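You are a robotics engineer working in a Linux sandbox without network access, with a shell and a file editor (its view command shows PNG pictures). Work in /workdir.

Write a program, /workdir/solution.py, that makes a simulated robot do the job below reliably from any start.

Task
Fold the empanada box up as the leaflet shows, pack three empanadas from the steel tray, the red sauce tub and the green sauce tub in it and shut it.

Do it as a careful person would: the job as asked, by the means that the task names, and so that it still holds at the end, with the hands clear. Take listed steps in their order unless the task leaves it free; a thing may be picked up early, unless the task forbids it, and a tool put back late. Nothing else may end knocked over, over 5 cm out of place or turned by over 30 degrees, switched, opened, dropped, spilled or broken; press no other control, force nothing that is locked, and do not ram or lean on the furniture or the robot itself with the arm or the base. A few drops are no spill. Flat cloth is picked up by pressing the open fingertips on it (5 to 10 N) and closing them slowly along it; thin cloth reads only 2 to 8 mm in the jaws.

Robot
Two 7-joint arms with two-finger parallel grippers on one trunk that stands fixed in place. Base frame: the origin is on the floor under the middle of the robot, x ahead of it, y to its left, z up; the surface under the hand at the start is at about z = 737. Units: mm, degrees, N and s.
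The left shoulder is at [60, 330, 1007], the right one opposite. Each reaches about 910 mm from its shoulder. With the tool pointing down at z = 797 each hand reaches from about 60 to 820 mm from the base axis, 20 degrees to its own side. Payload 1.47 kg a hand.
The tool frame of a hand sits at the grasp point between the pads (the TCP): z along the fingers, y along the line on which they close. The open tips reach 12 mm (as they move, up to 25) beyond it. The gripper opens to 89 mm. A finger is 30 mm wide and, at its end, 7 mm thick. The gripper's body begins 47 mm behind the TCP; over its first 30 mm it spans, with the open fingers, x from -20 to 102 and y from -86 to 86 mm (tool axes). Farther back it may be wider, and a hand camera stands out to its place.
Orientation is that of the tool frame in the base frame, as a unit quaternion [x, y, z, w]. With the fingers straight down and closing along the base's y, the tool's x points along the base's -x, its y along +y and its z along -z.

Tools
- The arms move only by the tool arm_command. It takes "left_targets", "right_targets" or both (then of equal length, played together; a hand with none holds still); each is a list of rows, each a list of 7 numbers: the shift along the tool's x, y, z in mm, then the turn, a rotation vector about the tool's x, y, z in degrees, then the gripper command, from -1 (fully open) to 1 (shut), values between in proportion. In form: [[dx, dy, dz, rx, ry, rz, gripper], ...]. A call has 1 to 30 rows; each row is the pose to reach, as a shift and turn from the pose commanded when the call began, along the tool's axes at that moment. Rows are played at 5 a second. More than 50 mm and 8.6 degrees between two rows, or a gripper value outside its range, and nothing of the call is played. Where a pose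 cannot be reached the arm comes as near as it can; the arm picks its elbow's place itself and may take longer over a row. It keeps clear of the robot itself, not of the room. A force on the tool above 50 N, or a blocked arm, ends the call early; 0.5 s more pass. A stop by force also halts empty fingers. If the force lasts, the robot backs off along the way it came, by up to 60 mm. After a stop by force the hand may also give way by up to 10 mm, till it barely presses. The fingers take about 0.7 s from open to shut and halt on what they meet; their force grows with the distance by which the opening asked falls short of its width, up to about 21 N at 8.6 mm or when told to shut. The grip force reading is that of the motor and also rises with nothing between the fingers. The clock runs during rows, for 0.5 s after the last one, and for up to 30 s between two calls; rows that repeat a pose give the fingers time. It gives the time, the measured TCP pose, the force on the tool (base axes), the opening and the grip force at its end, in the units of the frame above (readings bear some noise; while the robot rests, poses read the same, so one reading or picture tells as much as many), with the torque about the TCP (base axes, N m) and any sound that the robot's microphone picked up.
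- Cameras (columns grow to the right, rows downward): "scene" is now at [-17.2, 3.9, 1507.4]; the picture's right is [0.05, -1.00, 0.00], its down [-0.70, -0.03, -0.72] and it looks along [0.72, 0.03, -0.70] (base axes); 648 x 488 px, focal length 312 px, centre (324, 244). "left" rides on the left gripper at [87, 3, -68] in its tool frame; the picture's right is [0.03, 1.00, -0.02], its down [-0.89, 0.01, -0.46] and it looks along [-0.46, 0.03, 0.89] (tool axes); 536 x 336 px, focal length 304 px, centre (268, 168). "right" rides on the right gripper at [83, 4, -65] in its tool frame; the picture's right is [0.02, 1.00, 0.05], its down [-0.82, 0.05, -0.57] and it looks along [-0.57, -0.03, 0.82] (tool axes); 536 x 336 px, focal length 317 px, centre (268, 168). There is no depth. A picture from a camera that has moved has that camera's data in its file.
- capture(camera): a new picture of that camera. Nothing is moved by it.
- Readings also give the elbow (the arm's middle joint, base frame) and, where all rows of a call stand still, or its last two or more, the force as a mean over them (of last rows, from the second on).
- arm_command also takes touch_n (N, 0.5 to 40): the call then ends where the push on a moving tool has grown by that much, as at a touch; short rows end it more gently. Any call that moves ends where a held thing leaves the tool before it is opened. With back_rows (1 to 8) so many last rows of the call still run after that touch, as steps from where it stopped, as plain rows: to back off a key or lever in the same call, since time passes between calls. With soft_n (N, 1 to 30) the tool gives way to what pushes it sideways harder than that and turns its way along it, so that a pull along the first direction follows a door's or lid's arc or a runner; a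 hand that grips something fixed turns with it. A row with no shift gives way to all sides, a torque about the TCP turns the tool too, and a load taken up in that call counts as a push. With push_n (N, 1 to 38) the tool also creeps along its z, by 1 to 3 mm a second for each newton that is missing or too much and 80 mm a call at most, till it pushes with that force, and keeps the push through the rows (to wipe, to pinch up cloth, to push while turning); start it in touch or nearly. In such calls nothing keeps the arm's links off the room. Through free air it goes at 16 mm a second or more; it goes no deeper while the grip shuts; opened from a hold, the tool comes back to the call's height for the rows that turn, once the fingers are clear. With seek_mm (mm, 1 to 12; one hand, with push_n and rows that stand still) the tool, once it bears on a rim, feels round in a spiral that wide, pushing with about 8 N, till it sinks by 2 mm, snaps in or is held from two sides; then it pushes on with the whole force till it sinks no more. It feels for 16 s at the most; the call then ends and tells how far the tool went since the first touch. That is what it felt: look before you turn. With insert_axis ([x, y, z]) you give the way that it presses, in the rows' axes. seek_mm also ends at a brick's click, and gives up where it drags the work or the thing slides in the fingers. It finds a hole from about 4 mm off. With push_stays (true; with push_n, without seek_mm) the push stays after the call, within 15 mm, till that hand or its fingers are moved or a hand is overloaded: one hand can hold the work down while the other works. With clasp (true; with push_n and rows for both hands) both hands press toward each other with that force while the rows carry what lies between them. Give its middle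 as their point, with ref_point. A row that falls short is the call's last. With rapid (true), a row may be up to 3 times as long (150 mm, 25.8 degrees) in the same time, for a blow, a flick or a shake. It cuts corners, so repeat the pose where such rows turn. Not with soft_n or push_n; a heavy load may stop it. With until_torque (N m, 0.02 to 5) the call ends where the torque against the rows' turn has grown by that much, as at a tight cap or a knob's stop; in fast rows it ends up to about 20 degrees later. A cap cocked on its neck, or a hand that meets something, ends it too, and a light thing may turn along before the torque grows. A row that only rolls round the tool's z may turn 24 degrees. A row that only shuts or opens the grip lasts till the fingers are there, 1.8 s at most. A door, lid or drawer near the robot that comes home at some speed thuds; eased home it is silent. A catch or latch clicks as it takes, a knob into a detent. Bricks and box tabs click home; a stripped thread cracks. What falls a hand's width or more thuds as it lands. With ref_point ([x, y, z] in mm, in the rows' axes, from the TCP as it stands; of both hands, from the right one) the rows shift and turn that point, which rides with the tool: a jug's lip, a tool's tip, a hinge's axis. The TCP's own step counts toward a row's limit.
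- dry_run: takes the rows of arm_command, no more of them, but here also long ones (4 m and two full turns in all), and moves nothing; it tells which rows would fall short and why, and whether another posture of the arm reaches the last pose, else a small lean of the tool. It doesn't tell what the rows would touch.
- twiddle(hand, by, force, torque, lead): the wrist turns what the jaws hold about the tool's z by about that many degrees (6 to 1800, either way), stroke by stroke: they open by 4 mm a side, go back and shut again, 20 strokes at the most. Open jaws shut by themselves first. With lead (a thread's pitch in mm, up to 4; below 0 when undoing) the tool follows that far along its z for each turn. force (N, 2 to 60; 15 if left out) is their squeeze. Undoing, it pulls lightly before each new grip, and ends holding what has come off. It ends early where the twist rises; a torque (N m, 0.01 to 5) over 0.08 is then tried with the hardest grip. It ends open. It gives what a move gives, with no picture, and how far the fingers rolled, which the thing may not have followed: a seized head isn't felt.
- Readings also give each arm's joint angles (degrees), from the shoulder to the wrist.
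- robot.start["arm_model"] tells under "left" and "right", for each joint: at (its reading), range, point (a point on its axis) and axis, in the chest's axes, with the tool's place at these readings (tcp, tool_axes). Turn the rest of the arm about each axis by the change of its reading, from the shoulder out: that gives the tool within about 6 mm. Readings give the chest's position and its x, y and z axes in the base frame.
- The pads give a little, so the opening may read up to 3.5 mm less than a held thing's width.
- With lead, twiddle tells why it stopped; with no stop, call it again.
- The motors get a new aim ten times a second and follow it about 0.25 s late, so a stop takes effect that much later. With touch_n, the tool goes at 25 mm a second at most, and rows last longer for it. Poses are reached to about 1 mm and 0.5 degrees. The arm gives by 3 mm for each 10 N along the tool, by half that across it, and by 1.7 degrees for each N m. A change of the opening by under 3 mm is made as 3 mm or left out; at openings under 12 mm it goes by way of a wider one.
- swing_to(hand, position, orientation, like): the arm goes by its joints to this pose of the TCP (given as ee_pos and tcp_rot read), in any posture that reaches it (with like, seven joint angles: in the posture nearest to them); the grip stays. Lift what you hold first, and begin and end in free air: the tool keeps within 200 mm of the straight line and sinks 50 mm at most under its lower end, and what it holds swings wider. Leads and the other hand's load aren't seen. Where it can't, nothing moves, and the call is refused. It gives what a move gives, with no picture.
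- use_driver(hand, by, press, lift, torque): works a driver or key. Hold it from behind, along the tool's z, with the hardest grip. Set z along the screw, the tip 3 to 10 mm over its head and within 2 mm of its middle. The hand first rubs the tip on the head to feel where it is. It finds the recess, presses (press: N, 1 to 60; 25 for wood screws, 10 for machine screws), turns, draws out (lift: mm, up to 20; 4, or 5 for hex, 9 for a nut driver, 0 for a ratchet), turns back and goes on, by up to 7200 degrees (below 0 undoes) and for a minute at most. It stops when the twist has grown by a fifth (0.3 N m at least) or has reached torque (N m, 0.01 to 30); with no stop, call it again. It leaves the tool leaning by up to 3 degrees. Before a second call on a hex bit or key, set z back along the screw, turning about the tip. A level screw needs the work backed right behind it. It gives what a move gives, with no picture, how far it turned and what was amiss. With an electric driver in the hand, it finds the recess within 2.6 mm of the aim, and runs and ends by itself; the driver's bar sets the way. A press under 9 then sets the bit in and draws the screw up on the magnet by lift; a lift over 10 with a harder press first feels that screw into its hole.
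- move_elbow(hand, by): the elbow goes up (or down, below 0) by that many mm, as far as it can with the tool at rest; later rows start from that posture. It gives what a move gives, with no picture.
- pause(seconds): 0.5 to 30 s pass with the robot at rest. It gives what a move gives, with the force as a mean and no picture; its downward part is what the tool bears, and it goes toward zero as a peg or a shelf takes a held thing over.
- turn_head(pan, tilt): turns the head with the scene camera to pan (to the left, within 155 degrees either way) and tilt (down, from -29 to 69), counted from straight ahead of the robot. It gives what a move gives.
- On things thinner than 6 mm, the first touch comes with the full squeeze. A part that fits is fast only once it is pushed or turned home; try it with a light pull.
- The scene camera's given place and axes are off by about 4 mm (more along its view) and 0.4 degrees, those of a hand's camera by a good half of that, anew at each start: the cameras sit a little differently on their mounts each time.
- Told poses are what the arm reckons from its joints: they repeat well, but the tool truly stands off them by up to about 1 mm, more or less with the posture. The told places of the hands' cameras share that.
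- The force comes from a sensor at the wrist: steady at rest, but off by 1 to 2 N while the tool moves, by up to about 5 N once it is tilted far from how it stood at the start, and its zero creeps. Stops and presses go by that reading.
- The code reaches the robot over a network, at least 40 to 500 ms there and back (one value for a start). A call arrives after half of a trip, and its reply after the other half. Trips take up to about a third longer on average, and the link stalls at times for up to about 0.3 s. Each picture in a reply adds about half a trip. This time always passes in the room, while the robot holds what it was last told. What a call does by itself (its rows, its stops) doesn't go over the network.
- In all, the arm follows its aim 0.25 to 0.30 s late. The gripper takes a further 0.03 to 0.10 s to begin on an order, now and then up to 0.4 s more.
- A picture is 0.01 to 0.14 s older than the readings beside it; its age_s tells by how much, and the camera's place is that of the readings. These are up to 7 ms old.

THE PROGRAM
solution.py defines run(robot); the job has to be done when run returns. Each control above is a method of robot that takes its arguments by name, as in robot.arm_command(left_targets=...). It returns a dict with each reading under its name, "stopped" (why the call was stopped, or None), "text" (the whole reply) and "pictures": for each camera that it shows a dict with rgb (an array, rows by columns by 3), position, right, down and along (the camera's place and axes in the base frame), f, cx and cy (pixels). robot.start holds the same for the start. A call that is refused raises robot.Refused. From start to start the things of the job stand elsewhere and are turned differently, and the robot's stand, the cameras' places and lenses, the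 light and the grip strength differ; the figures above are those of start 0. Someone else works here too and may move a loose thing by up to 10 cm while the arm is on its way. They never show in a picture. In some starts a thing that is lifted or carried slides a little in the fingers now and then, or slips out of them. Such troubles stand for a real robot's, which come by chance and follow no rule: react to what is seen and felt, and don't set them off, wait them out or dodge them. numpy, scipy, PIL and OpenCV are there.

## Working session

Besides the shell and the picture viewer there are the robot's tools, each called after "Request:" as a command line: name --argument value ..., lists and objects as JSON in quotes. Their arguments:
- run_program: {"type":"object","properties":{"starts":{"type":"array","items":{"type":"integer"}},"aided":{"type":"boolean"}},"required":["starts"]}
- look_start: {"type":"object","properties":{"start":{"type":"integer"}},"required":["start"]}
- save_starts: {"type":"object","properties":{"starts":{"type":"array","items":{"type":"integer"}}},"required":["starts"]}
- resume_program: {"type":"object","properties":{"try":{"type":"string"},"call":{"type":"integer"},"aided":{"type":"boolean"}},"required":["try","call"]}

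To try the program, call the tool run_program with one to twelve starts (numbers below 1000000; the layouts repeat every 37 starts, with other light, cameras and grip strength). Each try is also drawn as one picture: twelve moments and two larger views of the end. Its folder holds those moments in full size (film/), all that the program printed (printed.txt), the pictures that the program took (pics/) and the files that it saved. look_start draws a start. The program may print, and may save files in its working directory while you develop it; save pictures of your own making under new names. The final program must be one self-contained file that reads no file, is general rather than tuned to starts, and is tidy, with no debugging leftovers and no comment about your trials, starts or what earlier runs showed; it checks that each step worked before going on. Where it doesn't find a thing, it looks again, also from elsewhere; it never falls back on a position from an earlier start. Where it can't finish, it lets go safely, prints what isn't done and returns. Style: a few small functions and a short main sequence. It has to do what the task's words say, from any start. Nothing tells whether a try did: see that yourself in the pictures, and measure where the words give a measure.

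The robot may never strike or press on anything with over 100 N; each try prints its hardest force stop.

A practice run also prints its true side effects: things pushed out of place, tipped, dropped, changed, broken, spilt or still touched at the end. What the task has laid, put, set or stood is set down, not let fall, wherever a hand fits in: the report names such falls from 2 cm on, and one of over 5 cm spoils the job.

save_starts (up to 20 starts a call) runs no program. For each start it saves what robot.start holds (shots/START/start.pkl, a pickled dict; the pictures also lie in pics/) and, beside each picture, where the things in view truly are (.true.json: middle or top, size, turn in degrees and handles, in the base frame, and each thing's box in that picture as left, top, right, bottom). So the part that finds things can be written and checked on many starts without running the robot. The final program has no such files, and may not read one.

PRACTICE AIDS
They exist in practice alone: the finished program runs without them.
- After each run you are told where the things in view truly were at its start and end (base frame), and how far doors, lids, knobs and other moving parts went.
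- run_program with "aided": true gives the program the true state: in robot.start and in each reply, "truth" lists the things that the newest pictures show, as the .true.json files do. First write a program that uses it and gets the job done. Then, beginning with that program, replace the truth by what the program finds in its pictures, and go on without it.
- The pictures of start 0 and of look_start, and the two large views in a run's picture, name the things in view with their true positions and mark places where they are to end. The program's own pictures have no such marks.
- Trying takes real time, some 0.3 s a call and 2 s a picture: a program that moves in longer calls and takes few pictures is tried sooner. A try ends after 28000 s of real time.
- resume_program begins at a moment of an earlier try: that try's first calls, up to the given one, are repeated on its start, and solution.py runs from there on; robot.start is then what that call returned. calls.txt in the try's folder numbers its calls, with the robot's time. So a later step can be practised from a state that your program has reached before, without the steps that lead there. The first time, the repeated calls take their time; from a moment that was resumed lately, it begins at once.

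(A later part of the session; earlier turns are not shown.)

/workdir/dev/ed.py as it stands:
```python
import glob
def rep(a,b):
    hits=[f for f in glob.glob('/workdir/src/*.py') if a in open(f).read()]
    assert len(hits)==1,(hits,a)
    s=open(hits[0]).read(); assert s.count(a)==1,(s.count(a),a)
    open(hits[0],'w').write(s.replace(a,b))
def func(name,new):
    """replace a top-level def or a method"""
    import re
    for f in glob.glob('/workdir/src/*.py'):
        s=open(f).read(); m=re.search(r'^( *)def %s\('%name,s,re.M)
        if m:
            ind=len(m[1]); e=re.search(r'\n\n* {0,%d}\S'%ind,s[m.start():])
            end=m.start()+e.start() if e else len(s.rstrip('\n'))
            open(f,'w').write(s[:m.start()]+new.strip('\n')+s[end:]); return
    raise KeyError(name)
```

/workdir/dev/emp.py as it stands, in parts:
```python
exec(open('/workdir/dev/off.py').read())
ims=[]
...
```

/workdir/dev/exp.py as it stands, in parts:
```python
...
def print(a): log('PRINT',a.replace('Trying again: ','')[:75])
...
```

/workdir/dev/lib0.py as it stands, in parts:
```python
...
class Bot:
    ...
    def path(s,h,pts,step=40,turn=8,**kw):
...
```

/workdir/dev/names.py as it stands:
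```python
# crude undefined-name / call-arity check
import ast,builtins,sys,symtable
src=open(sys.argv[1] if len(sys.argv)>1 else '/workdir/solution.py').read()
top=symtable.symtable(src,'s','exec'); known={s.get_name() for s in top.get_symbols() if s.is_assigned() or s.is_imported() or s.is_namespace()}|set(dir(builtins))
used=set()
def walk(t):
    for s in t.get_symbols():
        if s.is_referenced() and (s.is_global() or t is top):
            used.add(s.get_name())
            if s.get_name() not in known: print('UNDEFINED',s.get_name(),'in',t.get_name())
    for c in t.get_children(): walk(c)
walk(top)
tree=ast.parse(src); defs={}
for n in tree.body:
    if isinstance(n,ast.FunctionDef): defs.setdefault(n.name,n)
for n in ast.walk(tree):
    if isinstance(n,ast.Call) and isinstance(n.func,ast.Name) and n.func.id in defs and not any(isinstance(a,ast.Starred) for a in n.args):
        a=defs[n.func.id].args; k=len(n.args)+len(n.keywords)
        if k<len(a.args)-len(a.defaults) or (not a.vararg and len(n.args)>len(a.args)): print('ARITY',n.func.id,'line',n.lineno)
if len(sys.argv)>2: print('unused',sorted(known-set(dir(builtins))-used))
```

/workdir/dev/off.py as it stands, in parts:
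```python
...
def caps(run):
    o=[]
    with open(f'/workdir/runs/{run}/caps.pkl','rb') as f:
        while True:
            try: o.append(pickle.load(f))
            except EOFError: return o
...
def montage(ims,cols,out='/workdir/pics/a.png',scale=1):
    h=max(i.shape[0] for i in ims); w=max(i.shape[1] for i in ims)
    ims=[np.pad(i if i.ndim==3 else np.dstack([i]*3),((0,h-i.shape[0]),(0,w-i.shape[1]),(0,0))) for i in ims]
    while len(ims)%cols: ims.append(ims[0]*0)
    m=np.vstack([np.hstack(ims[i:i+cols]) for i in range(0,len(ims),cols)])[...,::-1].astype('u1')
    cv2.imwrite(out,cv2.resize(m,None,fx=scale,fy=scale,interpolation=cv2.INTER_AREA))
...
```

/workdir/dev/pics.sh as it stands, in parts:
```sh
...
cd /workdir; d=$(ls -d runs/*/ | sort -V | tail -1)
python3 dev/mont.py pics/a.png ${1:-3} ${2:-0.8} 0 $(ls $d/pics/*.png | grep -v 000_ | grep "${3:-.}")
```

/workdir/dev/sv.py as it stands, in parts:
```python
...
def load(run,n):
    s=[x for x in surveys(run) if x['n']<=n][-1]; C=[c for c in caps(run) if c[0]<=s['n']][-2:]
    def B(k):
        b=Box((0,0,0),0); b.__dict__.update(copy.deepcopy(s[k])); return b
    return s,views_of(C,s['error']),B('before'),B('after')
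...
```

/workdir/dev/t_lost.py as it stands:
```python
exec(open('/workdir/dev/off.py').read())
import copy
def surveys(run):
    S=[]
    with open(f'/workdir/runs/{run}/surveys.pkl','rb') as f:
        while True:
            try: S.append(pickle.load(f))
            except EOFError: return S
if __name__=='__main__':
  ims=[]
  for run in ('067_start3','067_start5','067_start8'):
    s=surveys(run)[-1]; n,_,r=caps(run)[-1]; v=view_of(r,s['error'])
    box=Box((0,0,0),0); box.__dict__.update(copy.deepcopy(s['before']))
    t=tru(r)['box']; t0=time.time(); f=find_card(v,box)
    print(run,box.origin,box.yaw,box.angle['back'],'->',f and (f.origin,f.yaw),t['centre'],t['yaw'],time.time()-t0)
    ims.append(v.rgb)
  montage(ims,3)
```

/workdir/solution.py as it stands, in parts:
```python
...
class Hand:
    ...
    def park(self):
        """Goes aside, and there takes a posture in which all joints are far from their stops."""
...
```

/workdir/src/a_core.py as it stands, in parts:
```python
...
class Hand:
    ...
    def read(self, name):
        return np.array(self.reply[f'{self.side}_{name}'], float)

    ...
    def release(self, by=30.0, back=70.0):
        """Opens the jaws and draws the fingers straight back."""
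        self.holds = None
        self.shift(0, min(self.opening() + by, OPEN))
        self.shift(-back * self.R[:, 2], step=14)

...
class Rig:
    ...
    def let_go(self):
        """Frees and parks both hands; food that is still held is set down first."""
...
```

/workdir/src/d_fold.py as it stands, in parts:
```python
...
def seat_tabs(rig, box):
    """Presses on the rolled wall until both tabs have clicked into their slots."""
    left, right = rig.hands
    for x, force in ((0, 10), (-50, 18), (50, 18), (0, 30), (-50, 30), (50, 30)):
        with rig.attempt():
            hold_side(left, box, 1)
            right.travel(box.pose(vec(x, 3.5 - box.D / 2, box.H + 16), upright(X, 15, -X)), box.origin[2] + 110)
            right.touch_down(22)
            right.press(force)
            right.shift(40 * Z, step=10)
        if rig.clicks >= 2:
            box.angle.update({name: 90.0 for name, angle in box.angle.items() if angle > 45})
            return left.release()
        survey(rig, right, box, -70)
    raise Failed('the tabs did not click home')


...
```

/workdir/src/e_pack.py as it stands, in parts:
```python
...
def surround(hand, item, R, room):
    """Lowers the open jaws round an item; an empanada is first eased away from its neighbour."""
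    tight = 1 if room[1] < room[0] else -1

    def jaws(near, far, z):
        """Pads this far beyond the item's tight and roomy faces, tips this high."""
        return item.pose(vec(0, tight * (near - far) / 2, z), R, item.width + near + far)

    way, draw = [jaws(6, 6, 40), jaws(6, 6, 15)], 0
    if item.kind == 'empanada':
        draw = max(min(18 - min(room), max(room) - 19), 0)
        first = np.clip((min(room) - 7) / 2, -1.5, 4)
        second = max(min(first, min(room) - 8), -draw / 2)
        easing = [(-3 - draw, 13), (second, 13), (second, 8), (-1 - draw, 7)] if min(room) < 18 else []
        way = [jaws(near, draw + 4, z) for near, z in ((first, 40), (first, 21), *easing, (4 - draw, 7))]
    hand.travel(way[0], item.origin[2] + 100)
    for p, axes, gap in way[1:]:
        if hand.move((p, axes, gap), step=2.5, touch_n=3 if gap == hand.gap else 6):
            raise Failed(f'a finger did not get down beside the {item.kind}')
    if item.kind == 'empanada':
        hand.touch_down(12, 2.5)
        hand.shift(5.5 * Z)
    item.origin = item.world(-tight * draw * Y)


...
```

```bash
cd /workdir && cat dev/sv.py; python3 - <<'E'
exec(open('dev/off.py').read())
def surveys(d):
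    S=[]
    with open(d+'/surveys.pkl','rb') as f:
        while True:
            try: S.append(pickle.load(f))
            except EOFError: return S
for d in sorted(glob.glob('runs/086_*')):
    o=[]
    for s in surveys(d):
        a=s['args']
        if len(a)>2:
            for n,tn in (('near wing','left lid wing'),('far wing','right lid wing')):
                if n in a[2]: o.append('#%d %s %d/%s'%(s['n'],n[0],s['after']['angle'][n],round(s['truth'][tn]['now']) if tn in s['truth'] else '?'))
            if list(a[2])==['back','lid','flap'] and s['after']['angle']['flap']>20: o.append('flap %d/%s'%(s['after']['angle']['flap'],round(s['truth'].get('lid flap',{'now':-1})['now'])))
    print(d[9:],*o,sep=' | ')
for run in ('086_start15','086_start43'):
    for n,t,r in caps(run):
        if n<230 and 'scene' in r['pictures']: print(run,n,np.round(r['right_joint angles']))
E
```

```text
# sv.py RUN n1 n2 ... : overlays of the surveys ending at these calls
exec(open('/workdir/dev/t_lost.py').read().split("if __name__")[0])
def load(run,n):
    s=[x for x in surveys(run) if x['n']<=n][-1]; C=[c for c in caps(run) if c[0]<=s['n']][-2:]
    def B(k):
        b=Box((0,0,0),0); b.__dict__.update(copy.deepcopy(s[k])); return b
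    return s,views_of(C,s['error']),B('before'),B('after')
if __name__=='__main__':
    ims=[]
    for a in sys.argv[1:]:
        if 'start' in a: run=a; continue
        s,V,b0,b1=load(run,int(a)); ims+=[cv2.resize(draw(b1,v,3 if v.name=='scene' else 1.5),(804,504)) for v in V]
    montage(ims,2)
start13 | #222 f 90/? | #238 n 92/? | flap 54/56
start14 | #242 f 85/? | #258 f 85/? | #274 n 84/? | #290 n 85/? | flap 52/55
start15 | #242 f 87/? | #258 n 93/? | flap 53/55
start17 | #237 f 88/? | #253 n 88/? | flap 54/56
start18 | #246 f 89/? | #262 n 87/? | flap 54/56
start19 | #218 f 91/? | #234 n 87/? | flap 54/56
start38 | #243 f 89/? | #259 n 92/? | flap 55/57
start41 | #215 f 89/? | #231 n 92/? | flap 54/56
start43 | #243 f 91/? | #259 n 89/? | flap 54/56
start44 | #218 f 89/? | #234 n 88/89 | flap 53/55
start45 | #231 f 88/? | #247 n 91/? | flap 54/56
start46 | #230 f 88/? | #246 n 87/? | flap 55/55
086_start15 8 [-100.   72.  133.  101.  -59.  126.   54.]
086_start15 48 [-10.  71.  99. 103. -83.  79.  42.]
086_start15 61 [-10.  69.  98. 103. -81.  77.  42.]
086_start15 73 [-19.  70. 102. 113. -81.  78.  46.]
086_start15 87 [-15.  69. 100. 109. -81.  78.  44.]
086_start15 106 [-17.  54.  92. 110. -69.  64.  42.]
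086_start15 117 [-18.  48.  88. 110. -63.  58.  39.]
086_start15 132 [-17.  48.  88. 110. -64.  59.  39.]
086_start15 149 [-17.  48.  88. 110. -64.  59.  39.]
086_start15 165 [-25.  45.  69. 124. -56.  53.  94.]
086_start15 176 [-25.  45.  69. 124. -56.  53.  94.]
086_start15 186 [-25.  45.  69. 124. -56.  53.  94.]
086_start15 205 [ -47.   57.   61.  136. -117.    5.  126.]
086_start15 218 [-100.   72.  133.  101.  -59.  126.   53.]
086_start15 226 [-32.  68.  84. 124. -75.  73.  99.]
086_start43 8 [-99.  72. 133. 100. -59. 126.  54.]
086_start43 49 [  5.  73.  95.  95. -88.  75.  41.]
086_start43 62 [  5.  72.  94.  95. -87.  73.  41.]
086_start43 74 [ -5.  70.  96. 106. -87.  73.  45.]
086_start43 88 [ -1.  70.  95. 102. -86.  72.  43.]
086_start43 107 [ -1.  52.  82. 103. -70.  56.  40.]
086_start43 118 [  0.  48.  78. 103. -66.  52.  39.]
086_start43 133 [  0.  48.  78. 103. -66.  52.  39.]
086_start43 150 [  2.  43.  73. 103. -59.  48.  36.]
086_start43 166 [  9.  48.  54. 101. -46.  56.  92.]
086_start43 177 [  9.  48.  54. 101. -46.  56.  92.]
086_start43 187 [  9.  48.  54. 101. -46.  56.  92.]
086_start43 206 [ 24.  35.  12. 127. -63. -27. 110.]
086_start43 219 [-100.   72.  133.  101.  -59.  126.   54.]
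086_start43 227 [ -2.  65.  75. 103. -68.  71.  93.]
```

```bash
cd /workdir && python3 - <<'E'
exec(open('dev/ed.py').read())
rep("""        way = [jaws(near, draw + 4, z) for near, z in ((first, 40), (first, 21), *easing, (4 - draw, 7))]
""","""        beside = first, 14 if tight > 0 else 20
        way = [jaws(near, draw + 4, z) for near, z in ((first, 40), beside, *easing, (4 - draw, 7))]
""")
rep("""            return left.release()
""","""            return rig.let_go()
""")
E
grep -n "def let_go" -A10 src/a_core.py; grep -h "not between" -B3 runs/086_start{17,41,45}/log.txt | cut -c1-140; grep -n "LOST" runs/086*/log.txt; ls runs/086_start41; cat runs/086_start41/printed.txt
```

```text
303:    def let_go(self):
304-        """Frees and parks both hands; food that is still held is set down first."""
305-        for hand in (self.right, self.left):
306-            with suppress(Failed):
307-                if hand.holds in FOOD and hand.opening() > hand.gap + 0.8:
308-                    hand.touch_down(hand.p[2] - TABLE, 2)
309-            with suppress(Failed):
310-                hand.release(10, 70 * (hand.p[2] < TABLE + 260))
311-        for hand in self.hands:
312-            hand.park()
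313-
558 #253 survey q0.89 at(434,149,3) err(-0.7,-0.9,0.3) back=38/38
606 #274 survey q0.89 at(435,149,3) err(-0.5,-1.7,-0.0) back=38/37
624 #284 survey q0.87 at(423,146,9) err(0.2,-1.3,0.2)
PRINT the green tub was not between the fingers.
--
689 #265 survey q0.88 at(422,138,-6) err(-0.3,-1.6,-0.1) lid=30/30
#307 take empanada room 53.3,11.4 tip 1.4,-8.6,15.5 row 4 ( 0.1,0.2,2.2
PRINT a finger did not get down beside the empanada.
PRINT the empanada was not between the fingers.
--
PRINT a finger did not get down beside the empanada.
#431 take empanada room 52.6,8.1 tip 0.5,-9.8,16.5 row 4 ( -0.6,0.3,1.8
PRINT a finger did not get down beside the empanada.
PRINT the red tub was not between the fingers.
calls.txt
caps.pkl
film
film.png
log.txt
pics
printed.txt
solution.py
surveys.pkl
```

View /workdir/runs/086_start19/film.png

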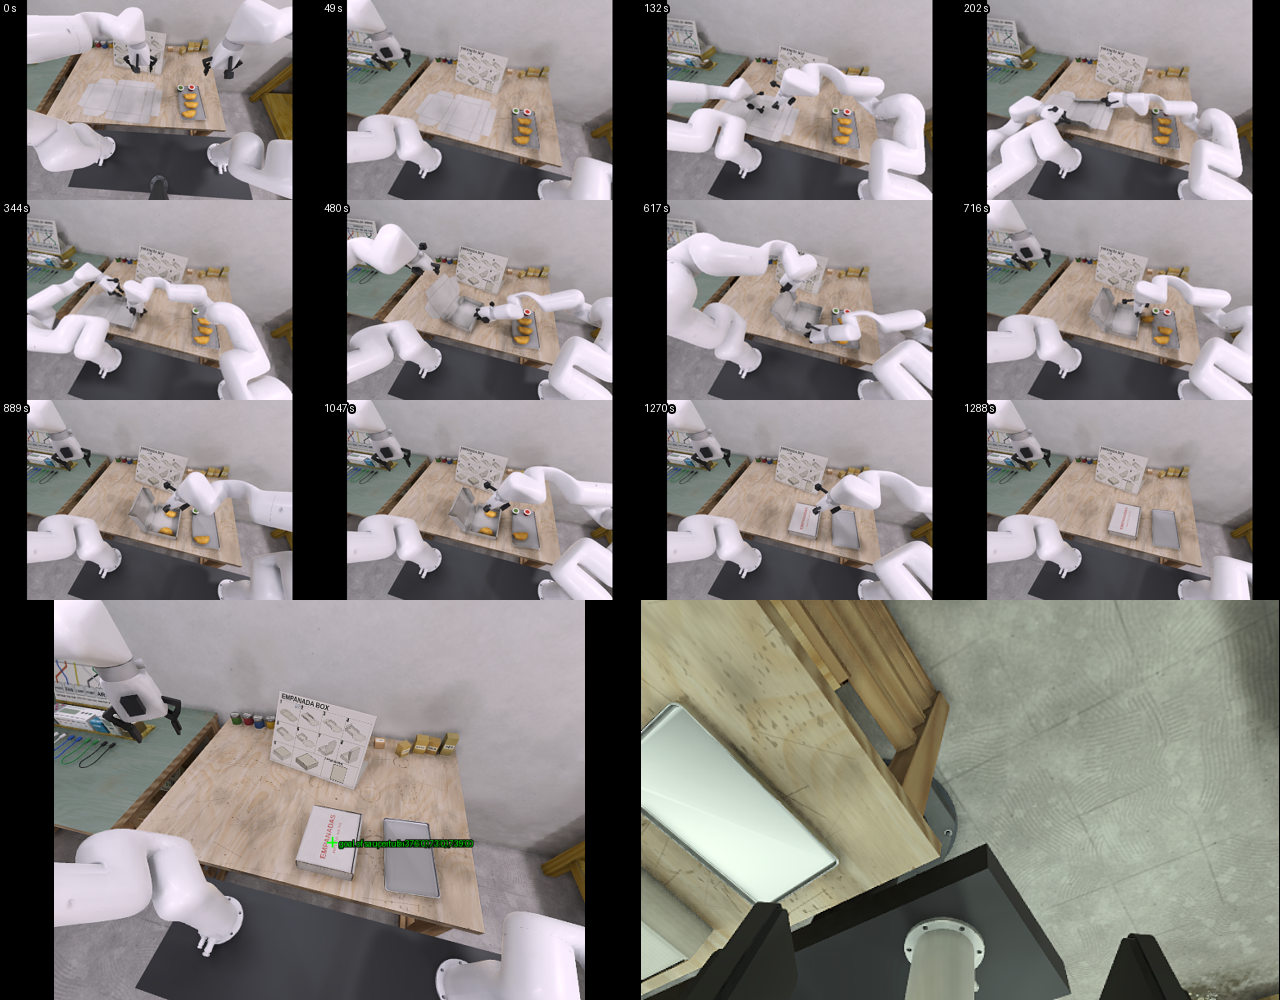

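```bash
cd /workdir && python3 - <<'E'
exec(open('dev/ed.py').read())
rep("""            return rig.let_go()
""","""            left.release()
            right.park()
            return
""")
E
grep -n "beside = " src/e_pack.py; cat src/[a-y]_*.py > solution.py; python3 -m py_compile solution.py; python3 dev/names.py solution.py u; awk 'length>120' solution.py; grep -n "truth\|open(" solution.py; wc solution.py
```

```text
93:        beside = first, 14 if tight > 0 else 20
unused ['run']
 1416  8559 65259 solution.py
```

Request:
run_program --starts '[74,76,77,79,85,86,89,90,94,97]'

```text
start 74: the program ran to its end; ended at 944 s after 482 calls; force stops 0; side effects: none; picture: runs/087_start74/film.png
truly, at the start (base frame, mm): empanada box middle [548.0, 227.0, 738.0], turned -10.0 degrees; empanada middle [579.0, -161.0, 755.0], turned -111.0 degrees; empanada box inside top [548.0, 228.0, 739.0], turned -10.0 degrees; empanada middle [715.0, -198.0, 755.0], turned -110.0 degrees; empanada middle [636.0, -212.0, 755.0], turned -120.0 degrees; sauce tub middle [495.0, -203.0, 755.0], turned -88.0 degrees; sauce tub middle [521.0, -99.0, 755.0], turned -156.0 degrees; steel tray middle [615.0, -180.0, 743.0], turned -104.0 degrees; empanada box left front ear middle [396.0, 128.0, 738.0], turned to -0.0 degrees (shut 90.0, open 0.0); empanada box left side middle [416.0, 249.0, 738.0], turned to 0.0 degrees (shut 90.0, open 0.0); empanada box front wall middle [527.0, 104.0, 738.0], turned to -0.0 degrees (shut 90.0, open 0.0); empanada box wall top middle [522.0, 74.0, 738.0], turned to -0.0 degrees (shut 90.0, open 0.0); empanada box inner wall middle [516.0, 45.0, 738.0], turned to -0.0 degrees (shut 90.0, open 0.0); empanada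 box left back ear middle [437.0, 370.0, 738.0], turned to 0.0 degrees (shut 90.0, open 0.0); empanada box back wall middle [569.0, 349.0, 738.0], turned to -0.0 degrees (shut 90.0, open 0.0); empanada box right front ear middle [658.0, 83.0, 738.0], turned to -0.0 degrees (shut 90.0, open 0.0)
truly, at the end (base frame, mm): empanada box middle [469.0, 88.0, 738.0], turned 12.0 degrees; empanada middle [531.0, 80.0, 753.0], turned 99.0 degrees; empanada box inside top [469.0, 89.0, 739.0], turned 12.0 degrees; sauce tub middle [473.0, 89.0, 753.0], turned -53.0 degrees
truly, parts that move: empanada box left front ear turns from 90 (shut) to 0 (open) degrees: -0 at the start, -31.9 to 147.6 on the way, 89.6 at the end; empanada box left side turns from 90 (shut) to 0 (open) degrees: 0 at the start, 0 to 151.2 on the way, 90.6 at the end; empanada box front wall turns from 90 (shut) to 0 (open) degrees: -0 at the start, -10.9 to 90.5 on the way, 89.5 at the end; empanada box wall top turns from 90 (shut) to 0 (open) degrees: -0 at the start, -3.6 to 96.6 on the way, 86.4 at the end; empanada box inner wall turns from 90 (shut) to 0 (open) degrees: -0 at the start, -2.9 to 105.2 on the way, 92.9 at the end; empanada box left back ear turns from 90 (shut) to 0 (open) degrees: 0 at the start, -32 to 149.6 on the way, 89.6 at the end; empanada box back wall turns from 90 (shut) to 0 (open) degrees: -0 at the start, -2.7 to 90.4 on the way, 87.9 at the end; empanada box right front ear turns from 90 (shut) to 0 (open) degrees: -0 at the start, -4.2 to 146.2 on the way, 89.6 at the end

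start 76: the program ran to its end; ended at 970 s after 505 calls; force stops 0; side effects: none; picture: runs/087_start76/film.png
truly, at the start (base frame, mm): empanada box middle [558.0, 212.0, 731.0], turned 21.0 degrees; empanada middle [563.0, -126.0, 748.0], turned 109.0 degrees; empanada box inside top [558.0, 213.0, 732.0], turned 21.0 degrees; empanada middle [628.0, -108.0, 748.0], turned -67.0 degrees; empanada middle [507.0, -171.0, 748.0], turned 137.0 degrees; sauce tub middle [457.0, -228.0, 750.0], turned -146.0 degrees; sauce tub middle [433.0, -132.0, 750.0], turned 95.0 degrees; steel tray middle [535.0, -134.0, 737.0], turned -67.0 degrees; empanada box left side middle [441.0, 167.0, 731.0], turned to 0.0 degrees (shut 90.0, open 0.0); empanada box left back ear middle [397.0, 282.0, 731.0], turned to 0.0 degrees (shut 90.0, open 0.0); empanada box left front ear middle [485.0, 54.0, 731.0], turned to -0.0 degrees (shut 90.0, open 0.0); empanada box back wall middle [513.0, 329.0, 731.0], turned to -0.0 degrees (shut 90.0, open 0.0); empanada box front wall middle [604.0, 95.0, 731.0], turned to -0.0 degrees (shut 90.0, open 0.0); empanada box inner wall middle [626.0, 36.0, 731.0], turned to -0.0 degrees (shut 90.0, open 0.0); empanada box left lid wing middle [359.0, 405.0, 731.0], turned to 0.0 degrees (shut 90.0, open 0.0); empanada box wall top middle [615.0, 65.0, 731.0], turned to -0.0 degrees (shut 90.0, open 0.0)
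truly, at the end (base frame, mm): empanada box middle [430.0, 124.0, 731.0], turned 11.0 degrees; empanada box inside top [430.0, 125.0, 732.0], turned 11.0 degrees; empanada middle [382.0, 91.0, 746.0], turned -82.0 degrees; empanada middle [418.0, 182.0, 746.0], turned -171.0 degrees
truly, parts that move: empanada box left side turns from 90 (shut) to 0 (open) degrees: 0 at the start, 0 to 151.1 on the way, 90.2 at the end; empanada box left back ear turns from 90 (shut) to 0 (open) degrees: 0 at the start, -31.2 to 150.4 on the way, 89.5 at the end; empanada box left front ear turns from 90 (shut) to 0 (open) degrees: -0 at the start, -31.4 to 148 on the way, 89.6 at the end; empanada box back wall turns from 90 (shut) to 0 (open) degrees: -0 at the start, -4.5 to 90.4 on the way, 88 at the end; empanada box front wall turns from 90 (shut) to 0 (open) degrees: -0 at the start, -7.7 to 90.4 on the way, 89.6 at the end; empanada box inner wall turns from 90 (shut) to 0 (open) degrees: -0 at the start, -2.1 to 104.2 on the way, 93.6 at the end; empanada box left lid wing turns from 90 (shut) to 0 (open) degrees: 0 at the start, 0 to 150.6 on the way, 89 at the end; empanada box wall top turns from 90 (shut) to 0 (open) degrees: -0 at the start, -2.7 to 92.9 on the way, 85.7 at the end
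Trying again: the right hand could not go on: stopped in row 4 (right hand): the held thing left the tool; the commanded pose is now the measured one.

start 77: the program ran to its end; ended at 1108 s after 558 calls; force stops 0; side effects: none; picture: runs/087_start77/film.png
truly, at the start (base frame, mm): empanada box middle [612.0, 233.0, 735.0], turned -7.0 degrees; empanada middle [523.0, -111.0, 753.0], turned -6.0 degrees; empanada box inside top [612.0, 235.0, 736.0], turned -7.0 degrees; empanada middle [506.0, -247.0, 753.0], turned 175.0 degrees; empanada middle [529.0, -177.0, 753.0], turned -175.0 degrees; sauce tub middle [587.0, -59.0, 753.0], turned -43.0 degrees; sauce tub middle [502.0, -42.0, 753.0], turned 96.0 degrees; steel tray middle [522.0, -155.0, 739.0], turned 172.0 degrees; empanada box left front ear middle [453.0, 125.0, 735.0], turned to -0.0 degrees (shut 90.0, open 0.0); empanada box left side middle [469.0, 252.0, 735.0], turned to 0.0 degrees (shut 90.0, open 0.0); empanada box front wall middle [596.0, 108.0, 735.0], turned to -0.0 degrees (shut 90.0, open 0.0); empanada box inner wall middle [588.0, 47.0, 735.0], turned to -0.0 degrees (shut 90.0, open 0.0); empanada box wall top middle [592.0, 77.0, 735.0], turned to -0.0 degrees (shut 90.0, open 0.0); empanada box left back ear middle [486.0, 376.0, 735.0], turned to 0.0 degrees (shut 90.0, open 0.0); empanada box back wall middle [628.0, 359.0, 735.0], turned to -0.0 degrees (shut 90.0, open 0.0)
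truly, at the end (base frame, mm): empanada box middle [535.0, 139.0, 735.0], turned -1.0 degrees; empanada box inside top [535.0, 141.0, 736.0], turned -1.0 degrees; sauce tub middle [524.0, 140.0, 752.0], turned 46.0 degrees; sauce tub middle [544.0, 82.0, 752.0], turned -175.0 degrees
truly, parts that move: empanada box left front ear turns from 90 (shut) to 0 (open) degrees: -0 at the start, -27.7 to 148 on the way, 89.6 at the end; empanada box left side turns from 90 (shut) to 0 (open) degrees: 0 at the start, 0 to 150.3 on the way, 90.2 at the end; empanada box front wall turns from 90 (shut) to 0 (open) degrees: -0 at the start, -10.5 to 90.5 on the way, 89.5 at the end; empanada box inner wall turns from 90 (shut) to 0 (open) degrees: -0 at the start, -2.7 to 105 on the way, 93.3 at the end; empanada box wall top turns from 90 (shut) to 0 (open) degrees: -0 at the start, -3.4 to 95.2 on the way, 86 at the end; empanada box left back ear turns from 90 (shut) to 0 (open) degrees: 0 at the start, -27.7 to 153.3 on the way, 89.5 at the end; empanada box back wall turns from 90 (shut) to 0 (open) degrees: -0 at the start, -1.1 to 90.5 on the way, 87.9 at the end; empanada box left lid wing turns from 90 (shut) to 0 (open) degrees: 0 at the start, 0 to 149.3 on the way, 88.4 at the end
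Trying again: the right hand could not go on: stopped in row 3 (right hand): the held thing left the tool; the commanded pose is now the measured one.
Trying again: the right hand could not go on: stopped in row 3 (right hand): the held thing left the tool; the commanded pose is now the measured one.

start 79: the program ran to its end; ended at 954 s after 495 calls; force stops 0; side effects: none; picture: runs/087_start79/film.png
truly, at the start (base frame, mm): empanada box middle [426.0, 419.0, 734.0], turned -11.0 degrees; empanada middle [517.0, -15.0, 753.0], turned -134.0 degrees; empanada box inside top [426.0, 420.0, 735.0], turned -11.0 degrees; empanada middle [467.0, 32.0, 753.0], turned -128.0 degrees; empanada middle [568.0, -61.0, 753.0], turned -127.0 degrees; sauce tub middle [419.0, 91.0, 753.0], turned 116.0 degrees; sauce tub middle [383.0, 29.0, 753.0], turned -111.0 degrees; empanada box back wall middle [448.0, 529.0, 734.0], turned to -0.0 degrees (shut 90.0, open 0.0); empanada box right side middle [563.0, 391.0, 734.0], turned to 0.0 degrees (shut 90.0, open 0.0); empanada box right back ear middle [585.0, 501.0, 734.0], turned to 0.0 degrees (shut 90.0, open 0.0); empanada box front wall middle [404.0, 308.0, 734.0], turned to -0.0 degrees (shut 90.0, open 0.0); empanada box left side middle [289.0, 447.0, 734.0], turned to 0.0 degrees (shut 90.0, open 0.0); steel tray middle [494.0, 5.0, 739.0], turned -130.0 degrees; empanada box lid middle [470.0, 636.0, 734.0], turned to 0.0 degrees (shut 90.0, open 0.0); empanada box wall top middle [398.0, 282.0, 734.0], turned to -0.0 degrees (shut 90.0, open 0.0); empanada box right front ear middle [540.0, 276.0, 734.0], turned to -0.0 degrees (shut 90.0, open 0.0)
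truly, at the end (base frame, mm): empanada box middle [362.0, 296.0, 734.0], turned 12.0 degrees; empanada middle [434.0, 301.0, 750.0], turned 105.0 degrees; empanada box inside top [362.0, 297.0, 735.0], turned 12.0 degrees; empanada box right back ear middle [432.0, 399.0, 758.0], turned to 89.5 degrees (shut 90.0, open 0.0); empanada box back wall middle [344.0, 384.0, 758.0], turned to 87.6 degrees (shut 90.0, open 0.0); empanada box lid middle [361.0, 302.0, 781.0], turned to 93.7 degrees (shut 90.0, open 0.0); empanada box left back ear middle [257.0, 362.0, 758.0], turned to 89.5 degrees (shut 90.0, open 0.0); empanada box right lid wing middle [472.0, 322.0, 761.0], turned to 88.7 degrees (shut 90.0, open 0.0); empanada box right side middle [476.0, 320.0, 758.0], turned to 89.9 degrees (shut 90.0, open 0.0)
truly, parts that move: empanada box back wall turns from 90 (shut) to 0 (open) degrees: -0 at the start, -1.2 to 90.5 on the way, 87.6 at the end; empanada box right side turns from 90 (shut) to 0 (open) degrees: 0 at the start, 0 to 144.6 on the way, 89.9 at the end; empanada box right back ear turns from 90 (shut) to 0 (open) degrees: 0 at the start, -3.3 to 153.2 on the way, 89.5 at the end; empanada box front wall turns from 90 (shut) to 0 (open) degrees: -0 at the start, -10.7 to 90.5 on the way, 89.4 at the end; empanada box left side turns from 90 (shut) to 0 (open) degrees: 0 at the start, 0 to 150.1 on the way, 90.3 at the end; empanada box lid turns from 90 (shut) to 0 (open) degrees: 0 at the start, -1.7 to 93.7 on the way, 93.7 at the end; empanada box wall top turns from 90 (shut) to 0 (open) degrees: -0 at the start, -4.9 to 97.9 on the way, 86.2 at the end; empanada box right front ear turns from 90 (shut) to 0 (open) degrees: -0 at the start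, -4.6 to 147.5 on the way, 89.6 at the end

start 85: the program ran to its end; ended at 964 s after 470 calls; force stops 0; side effects: none; picture: runs/087_start85/film.png
truly, at the start (base frame, mm): empanada box middle [549.0, 159.0, 739.0], turned -10.0 degrees; empanada middle [404.0, -149.0, 755.0], turned -109.0 degrees; empanada box inside top [549.0, 160.0, 740.0], turned -10.0 degrees; empanada middle [478.0, -117.0, 755.0], turned -91.0 degrees; empanada middle [325.0, -151.0, 755.0], turned 94.0 degrees; sauce tub middle [542.0, -190.0, 757.0], turned 36.0 degrees; sauce tub middle [556.0, -89.0, 757.0], turned -178.0 degrees; empanada box left front ear middle [392.0, 69.0, 739.0], turned to -0.0 degrees (shut 90.0, open 0.0); empanada box left side middle [412.0, 184.0, 739.0], turned to 0.0 degrees (shut 90.0, open 0.0); empanada box front wall middle [529.0, 47.0, 739.0], turned to -0.0 degrees (shut 90.0, open 0.0); empanada box wall top middle [524.0, 19.0, 739.0], turned to -0.0 degrees (shut 90.0, open 0.0); empanada box inner wall middle [519.0, -9.0, 739.0], turned to -0.0 degrees (shut 90.0, open 0.0); steel tray middle [431.0, -140.0, 743.0], turned 88.0 degrees; empanada box left back ear middle [433.0, 296.0, 739.0], turned to 0.0 degrees (shut 90.0, open 0.0); empanada box back wall middle [570.0, 272.0, 739.0], turned to -0.0 degrees (shut 90.0, open 0.0); empanada box right front ear middle [665.0, 20.0, 739.0], turned to -0.0 degrees (shut 90.0, open 0.0)
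truly, at the end (base frame, mm): empanada box middle [428.0, 107.0, 739.0], turned -10.0 degrees; empanada middle [496.0, 76.0, 754.0], turned 75.0 degrees; empanada box inside top [428.0, 108.0, 740.0], turned -10.0 degrees
truly, parts that move: empanada box left front ear turns from 90 (shut) to 0 (open) degrees: -0 at the start, -28.5 to 147.7 on the way, 89.6 at the end; empanada box left side turns from 90 (shut) to 0 (open) degrees: 0 at the start, 0 to 150.3 on the way, 90.3 at the end; empanada box front wall turns from 90 (shut) to 0 (open) degrees: -0 at the start, -11.2 to 90.5 on the way, 89.5 at the end; empanada box wall top turns from 90 (shut) to 0 (open) degrees: -0 at the start, -4.3 to 95 on the way, 86.7 at the end; empanada box inner wall turns from 90 (shut) to 0 (open) degrees: -0 at the start, -3.6 to 103.3 on the way, 92.5 at the end; empanada box left back ear turns from 90 (shut) to 0 (open) degrees: 0 at the start, -28.6 to 150.8 on the way, 89.5 at the end; empanada box back wall turns from 90 (shut) to 0 (open) degrees: -0 at the start, -2.1 to 90.5 on the way, 87.7 at the end; empanada box right front ear turns from 90 (shut) to 0 (open) degrees: -0 at the start, -3.9 to 148.3 on the way, 89.6 at the end

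start 86: the program ran to its end; ended at 1013 s after 482 calls; force stops 0; side effects: none; picture: runs/087_start86/film.png
truly, at the start (base frame, mm): empanada box middle [468.0, 253.0, 738.0], turned -14.0 degrees; empanada middle [548.0, -89.0, 757.0], turned 106.0 degrees; empanada box inside top [468.0, 254.0, 739.0], turned -14.0 degrees; empanada middle [479.0, -102.0, 757.0], turned 106.0 degrees; empanada middle [404.0, -92.0, 757.0], turned 90.0 degrees; sauce tub middle [631.0, -104.0, 757.0], turned -174.0 degrees; sauce tub middle [592.0, -17.0, 757.0], turned -134.0 degrees; steel tray middle [509.0, -95.0, 744.0], turned 104.0 degrees; empanada box left side middle [338.0, 284.0, 738.0], turned to 0.0 degrees (shut 90.0, open 0.0); empanada box front wall middle [439.0, 133.0, 738.0], turned to -0.0 degrees (shut 90.0, open 0.0); empanada box left front ear middle [309.0, 166.0, 738.0], turned to -0.0 degrees (shut 90.0, open 0.0); empanada box wall top middle [432.0, 104.0, 738.0], turned to -0.0 degrees (shut 90.0, open 0.0); empanada box inner wall middle [425.0, 75.0, 738.0], turned to -0.0 degrees (shut 90.0, open 0.0); empanada box back wall middle [496.0, 372.0, 738.0], turned to -0.0 degrees (shut 90.0, open 0.0); empanada box left back ear middle [367.0, 402.0, 738.0], turned to 0.0 degrees (shut 90.0, open 0.0); empanada box right side middle [598.0, 221.0, 738.0], turned to 0.0 degrees (shut 90.0, open 0.0)
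truly, at the end (base frame, mm): empanada box middle [387.0, 129.0, 738.0], turned -2.0 degrees; empanada box inside top [387.0, 130.0, 739.0], turned -2.0 degrees; sauce tub middle [390.0, 79.0, 755.0], turned -47.0 degrees
truly, parts that move: empanada box left side turns from 90 (shut) to 0 (open) degrees: 0 at the start, 0 to 150.3 on the way, 90.2 at the end; empanada box front wall turns from 90 (shut) to 0 (open) degrees: -0 at the start, -10.5 to 90.5 on the way, 89.5 at the end; empanada box left front ear turns from 90 (shut) to 0 (open) degrees: -0 at the start, -27.8 to 149 on the way, 89.6 at the end; empanada box wall top turns from 90 (shut) to 0 (open) degrees: -0 at the start, -3.6 to 93.4 on the way, 87.4 at the end; empanada box inner wall turns from 90 (shut) to 0 (open) degrees: -0 at the start, -2.9 to 98.7 on the way, 91.9 at the end; empanada box back wall turns from 90 (shut) to 0 (open) degrees: -0 at the start, -4 to 90.5 on the way, 87.9 at the end; empanada box left back ear turns from 90 (shut) to 0 (open) degrees: 0 at the start, -27.7 to 151.5 on the way, 89.5 at the end; empanada box right side turns from 90 (shut) to 0 (open) degrees: 0 at the start, 0 to 144.1 on the way, 90 at the end

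start 89: the program ran to its end; ended at 935 s after 472 calls; force stops 0; side effects: none; picture: runs/087_start89/film.png
truly, at the start (base frame, mm): empanada box middle [534.0, 117.0, 733.0], turned 15.0 degrees; empanada middle [500.0, -245.0, 751.0], turned 92.0 degrees; empanada box inside top [533.0, 118.0, 734.0], turned 15.0 degrees; empanada middle [428.0, -256.0, 751.0], turned 82.0 degrees; empanada middle [356.0, -230.0, 751.0], turned 77.0 degrees; sauce tub middle [571.0, -262.0, 752.0], turned -70.0 degrees; sauce tub middle [571.0, -205.0, 752.0], turned -94.0 degrees; empanada box left side middle [417.0, 85.0, 733.0], turned to 0.0 degrees (shut 90.0, open 0.0); empanada box left back ear middle [385.0, 205.0, 733.0], turned to 0.0 degrees (shut 90.0, open 0.0); empanada box left front ear middle [450.0, -35.0, 733.0], turned to -0.0 degrees (shut 90.0, open 0.0); steel tray middle [471.0, -249.0, 738.0], turned 88.0 degrees; empanada box back wall middle [501.0, 237.0, 733.0], turned to -0.0 degrees (shut 90.0, open 0.0); empanada box front wall middle [566.0, -3.0, 733.0], turned to -0.0 degrees (shut 90.0, open 0.0); empanada box wall top middle [573.0, -29.0, 733.0], turned to -0.0 degrees (shut 90.0, open 0.0); empanada box inner wall middle [580.0, -55.0, 733.0], turned to -0.0 degrees (shut 90.0, open 0.0); empanada box right side middle [651.0, 148.0, 733.0], turned to 0.0 degrees (shut 90.0, open 0.0)
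truly, at the end (base frame, mm): empanada box middle [418.0, 76.0, 733.0], turned -10.0 degrees; empanada box inside top [419.0, 77.0, 734.0], turned -10.0 degrees
truly, parts that move: empanada box left side turns from 90 (shut) to 0 (open) degrees: 0 at the start, 0 to 148.2 on the way, 90.1 at the end; empanada box left back ear turns from 90 (shut) to 0 (open) degrees: 0 at the start, -25.9 to 153.1 on the way, 89.5 at the end; empanada box left front ear turns from 90 (shut) to 0 (open) degrees: -0 at the start, -26 to 148.4 on the way, 89.6 at the end; empanada box back wall turns from 90 (shut) to 0 (open) degrees: -0 at the start, -3.9 to 90.5 on the way, 87.5 at the end; empanada box front wall turns from 90 (shut) to 0 (open) degrees: -0 at the start, -10.8 to 90.6 on the way, 89.4 at the end; empanada box wall top turns from 90 (shut) to 0 (open) degrees: -0 at the start, -4.8 to 95.5 on the way, 86.5 at the end; empanada box inner wall turns from 90 (shut) to 0 (open) degrees: -0 at the start, -4.1 to 103.2 on the way, 92.6 at the end; empanada box right side turns from 90 (shut) to 0 (open) degrees: 0 at the start, -0.1 to 142.6 on the way, 90 at the end

start 90: the program ran to its end; ended at 1010 s after 484 calls; force stops 0; side effects: none; picture: runs/087_start90/film.png
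truly, at the start (base frame, mm): empanada box middle [450.0, 147.0, 737.0], turned -20.0 degrees; empanada middle [567.0, -183.0, 754.0], turned -84.0 degrees; empanada box inside top [450.0, 148.0, 738.0], turned -20.0 degrees; empanada middle [495.0, -191.0, 754.0], turned -72.0 degrees; empanada middle [419.0, -200.0, 754.0], turned -89.0 degrees; sauce tub middle [350.0, -243.0, 755.0], turned 167.0 degrees; sauce tub middle [344.0, -169.0, 755.0], turned -134.0 degrees; empanada box front wall middle [407.0, 26.0, 737.0], turned to -0.0 degrees (shut 90.0, open 0.0); empanada box wall top middle [397.0, 0.0, 737.0], turned to -0.0 degrees (shut 90.0, open 0.0); empanada box right side middle [583.0, 99.0, 737.0], turned to 0.0 degrees (shut 90.0, open 0.0); empanada box inner wall middle [388.0, -27.0, 737.0], turned to 0.0 degrees (shut 90.0, open 0.0); empanada box right front ear middle [539.0, -24.0, 737.0], turned to -0.0 degrees (shut 90.0, open 0.0); empanada box left side middle [317.0, 195.0, 737.0], turned to 0.0 degrees (shut 90.0, open 0.0); empanada box back wall middle [493.0, 268.0, 737.0], turned to -0.0 degrees (shut 90.0, open 0.0); empanada box left front ear middle [273.0, 71.0, 737.0], turned to -0.0 degrees (shut 90.0, open 0.0); steel tray middle [458.0, -187.0, 742.0], turned -83.0 degrees
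truly, at the end (base frame, mm): empanada box middle [380.0, 83.0, 737.0], turned -1.0 degrees; empanada box inside top [380.0, 85.0, 738.0], turned -1.0 degrees
truly, parts that move: empanada box front wall turns from 90 (shut) to 0 (open) degrees: -0 at the start, -9.2 to 90.5 on the way, 89.5 at the end; empanada box wall top turns from 90 (shut) to 0 (open) degrees: -0 at the start, -4.5 to 98.4 on the way, 86.3 at the end; empanada box right side turns from 90 (shut) to 0 (open) degrees: 0 at the start, 0 to 143.6 on the way, 90.5 at the end; empanada box inner wall turns from 90 (shut) to 0 (open) degrees: 0 at the start, -3.8 to 106 on the way, 92.9 at the end; empanada box right front ear turns from 90 (shut) to 0 (open) degrees: -0 at the start, -4.5 to 146.6 on the way, 89.6 at the end; empanada box left side turns from 90 (shut) to 0 (open) degrees: 0 at the start, 0 to 147 on the way, 89.9 at the end; empanada box back wall turns from 90 (shut) to 0 (open) degrees: -0 at the start, -4.2 to 90.5 on the way, 87.7 at the end; empanada box left front ear turns from 90 (shut) to 0 (open) degrees: -0 at the start, -22.1 to 151 on the way, 89.6 at the end

start 94: the program ran to its end; ended at 1156 s after 553 calls; force stops 0; side effects: none; picture: runs/087_start94/film.png
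truly, at the start (base frame, mm): empanada box middle [483.0, 111.0, 734.0], turned 28.0 degrees; empanada middle [479.0, -207.0, 753.0], turned 131.0 degrees; empanada box inside top [482.0, 112.0, 735.0], turned 28.0 degrees; empanada middle [440.0, -304.0, 753.0], turned 137.0 degrees; empanada middle [386.0, -347.0, 752.0], turned 135.0 degrees; sauce tub middle [571.0, -194.0, 753.0], turned -35.0 degrees; sauce tub middle [507.0, -139.0, 753.0], turned 149.0 degrees; empanada box back wall middle [426.0, 219.0, 734.0], turned to 0.0 degrees (shut 90.0, open 0.0); empanada box left side middle [366.0, 49.0, 734.0], turned to 0.0 degrees (shut 90.0, open 0.0); steel tray middle [462.0, -255.0, 740.0], turned 141.0 degrees; empanada box left back ear middle [310.0, 157.0, 734.0], turned to 0.0 degrees (shut 90.0, open 0.0); empanada box front wall middle [540.0, 2.0, 734.0], turned to -0.0 degrees (shut 90.0, open 0.0); empanada box right side middle [600.0, 172.0, 734.0], turned to -0.0 degrees (shut 90.0, open 0.0); empanada box left front ear middle [423.0, -57.0, 734.0], turned to 0.0 degrees (shut 90.0, open 0.0); empanada box wall top middle [554.0, -25.0, 734.0], turned to -0.0 degrees (shut 90.0, open 0.0); empanada box right back ear middle [543.0, 279.0, 734.0], turned to 0.0 degrees (shut 90.0, open 0.0)
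truly, at the end (base frame, mm): empanada box middle [422.0, 73.0, 734.0], turned -2.0 degrees; empanada box inside top [422.0, 74.0, 735.0], turned -2.0 degrees
truly, parts that move: empanada box back wall turns from 90 (shut) to 0 (open) degrees: 0 at the start, -3.9 to 90.5 on the way, 87.9 at the end; empanada box left side turns from 90 (shut) to 0 (open) degrees: 0 at the start, 0 to 150.8 on the way, 89.9 at the end; empanada box left back ear turns from 90 (shut) to 0 (open) degrees: 0 at the start, -30.3 to 153.5 on the way, 89.5 at the end; empanada box front wall turns from 90 (shut) to 0 (open) degrees: -0 at the start, -9.4 to 90.5 on the way, 89.5 at the end; empanada box right side turns from 90 (shut) to 0 (open) degrees: -0 at the start, -0 to 144.2 on the way, 90 at the end; empanada box left front ear turns from 90 (shut) to 0 (open) degrees: 0 at the start, -30.4 to 147.1 on the way, 89.6 at the end; empanada box wall top turns from 90 (shut) to 0 (open) degrees: -0 at the start, -3.4 to 97.4 on the way, 86.3 at the end; empanada box right back ear turns from 90 (shut) to 0 (open) degrees: 0 at the start, -1.5 to 152 on the way, 89.5 at the end
Trying again: the right hand could not go on: it fell short.
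Trying again: the right hand could not go on: stopped in row 5 (right hand): the held thing left the tool; the commanded pose is now the measured one.
Trying again: a finger did not get down beside the empanada.

start 97: the program ran to its end; ended at 955 s after 486 calls; force stops 0; side effects: none; picture: runs/087_start97/film.png
truly, at the start (base frame, mm): empanada box middle [528.0, 209.0, 739.0], turned -33.0 degrees; empanada middle [509.0, -93.0, 756.0], turned 83.0 degrees; empanada box inside top [529.0, 210.0, 740.0], turned -33.0 degrees; empanada middle [438.0, -124.0, 756.0], turned -113.0 degrees; empanada middle [570.0, -132.0, 756.0], turned 82.0 degrees; sauce tub middle [389.0, -34.0, 756.0], turned -115.0 degrees; sauce tub middle [357.0, -127.0, 756.0], turned 52.0 degrees; steel tray middle [476.0, -109.0, 744.0], turned -101.0 degrees; empanada box left front ear middle [354.0, 176.0, 739.0], turned to -0.0 degrees (shut 90.0, open 0.0); empanada box front wall middle [459.0, 104.0, 739.0], turned to -0.0 degrees (shut 90.0, open 0.0); empanada box left side middle [421.0, 280.0, 739.0], turned to 0.0 degrees (shut 90.0, open 0.0); empanada box wall top middle [442.0, 79.0, 739.0], turned to -0.0 degrees (shut 90.0, open 0.0); empanada box inner wall middle [426.0, 55.0, 739.0], turned to -0.0 degrees (shut 90.0, open 0.0); empanada box left back ear middle [491.0, 384.0, 739.0], turned to 0.0 degrees (shut 90.0, open 0.0); empanada box right front ear middle [566.0, 36.0, 739.0], turned to -0.0 degrees (shut 90.0, open 0.0); empanada box back wall middle [597.0, 315.0, 739.0], turned to -0.0 degrees (shut 90.0, open 0.0)
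truly, at the end (base frame, mm): empanada box middle [409.0, 157.0, 739.0], turned -13.0 degrees; empanada middle [459.0, 117.0, 754.0], turned 74.0 degrees; empanada box inside top [409.0, 158.0, 740.0], turned -13.0 degrees; empanada middle [346.0, 140.0, 754.0], turned -108.0 degrees; sauce tub middle [393.0, 102.0, 754.0], turned -67.0 degrees
truly, parts that move: empanada box left front ear turns from 90 (shut) to 0 (open) degrees: -0 at the start, -27.7 to 148.9 on the way, 89.6 at the end; empanada box front wall turns from 90 (shut) to 0 (open) degrees: -0 at the start, -10.4 to 90.5 on the way, 89.5 at the end; empanada box left side turns from 90 (shut) to 0 (open) degrees: 0 at the start, 0 to 150 on the way, 90 at the end; empanada box wall top turns from 90 (shut) to 0 (open) degrees: -0 at the start, -3.8 to 91.4 on the way, 86.3 at the end; empanada box inner wall turns from 90 (shut) to 0 (open) degrees: -0 at the start, -3.1 to 103.6 on the way, 92.9 at the end; empanada box left back ear turns from 90 (shut) to 0 (open) degrees: 0 at the start, -27.7 to 151.4 on the way, 89.5 at the end; empanada box right front ear turns from 90 (shut) to 0 (open) degrees: -0 at the start, -3.9 to 146.3 on the way, 89.6 at the end; empanada box back wall turns from 90 (shut) to 0 (open) degrees: -0 at the start, -4.4 to 90.5 on the way, 87.8 at the end
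Trying again: a finger did not get down beside the empanada.
```

```bash
cd /workdir && cp solution.py solution_087.py; ls runs/087_start77/ runs/087_start77/film; ls runs/087_start77/pics | grep png | tail -60 | tr '\n' ' '; grep -n "left the\|short" runs/087_start{76,77,94}/calls.txt | cut -c1-200; head -3 runs/087_start77/calls.txt
```

```text
runs/087_start77/:
calls.txt
film
film.png
pics
printed.txt
solution.py

runs/087_start77/film:
00_0s.png
01_47s.png
02_117s.png
03_175s.png
04_302s.png
05_418s.png
06_533s.png
07_626s.png
08_780s.png
09_880s.png
10_1068s.png
11_1108s.png
164_scene.png 182_right.png 183_scene.png 203_left.png 204_scene.png 215_left.png 216_scene.png 226_left.png 227_scene.png 247_left.png 248_scene.png 267_left.png 268_scene.png 284_left.png 285_scene.png 306_left.png 307_scene.png 316_left.png 317_scene.png 328_right.png 329_scene.png 332_right.png 335_right.png 338_right.png 371_right.png 372_scene.png 375_right.png 378_right.png 381_right.png 410_right.png 411_scene.png 414_right.png 417_right.png 420_right.png 444_right.png 445_scene.png 448_right.png 451_right.png 454_right.png 477_right.png 478_scene.png 481_right.png 484_right.png 487_right.png 512_right.png 513_scene.png 516_right.png 519_right.png 522_right.png 537_right.png 538_scene.png 541_right.png 544_right.png 547_right.png 562_right.png 563_scene.png 566_right.png 594_right.png 595_scene.png 598_right.png 1 4.7 s arm_command
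2 7.2 s arm_command
3 11.2 s swing_to
```

```bash
cd /workdir && cat > dev/ends.py <<'E'
# ends.py RUNPREFIX : contents just before shutting, and the shut box
exec(open('/workdir/dev/off.py').read())
import os
ims=[]
for d in sorted(glob.glob('/workdir/runs/%s*'%sys.argv[1])):
    P=sorted(glob.glob(d+'/pics/*.png'),key=lambda p:int(os.path.basename(p).split('_')[0]))
    a=cv2.resize(cv2.imread(P[-4])[30:310,100:436,::-1],(300,250)); b=cv2.resize(cv2.imread(P[-1])[30:310,100:436,::-1],(300,250))
    cv2.putText(a,d.split('start')[1],(4,20),0,.7,(255,0,255),2); ims+=[a,b]
montage(ims,6 if len(ims)>4 else len(ims))
E
python3 dev/ends.py 087
```

```text
(no output)
```

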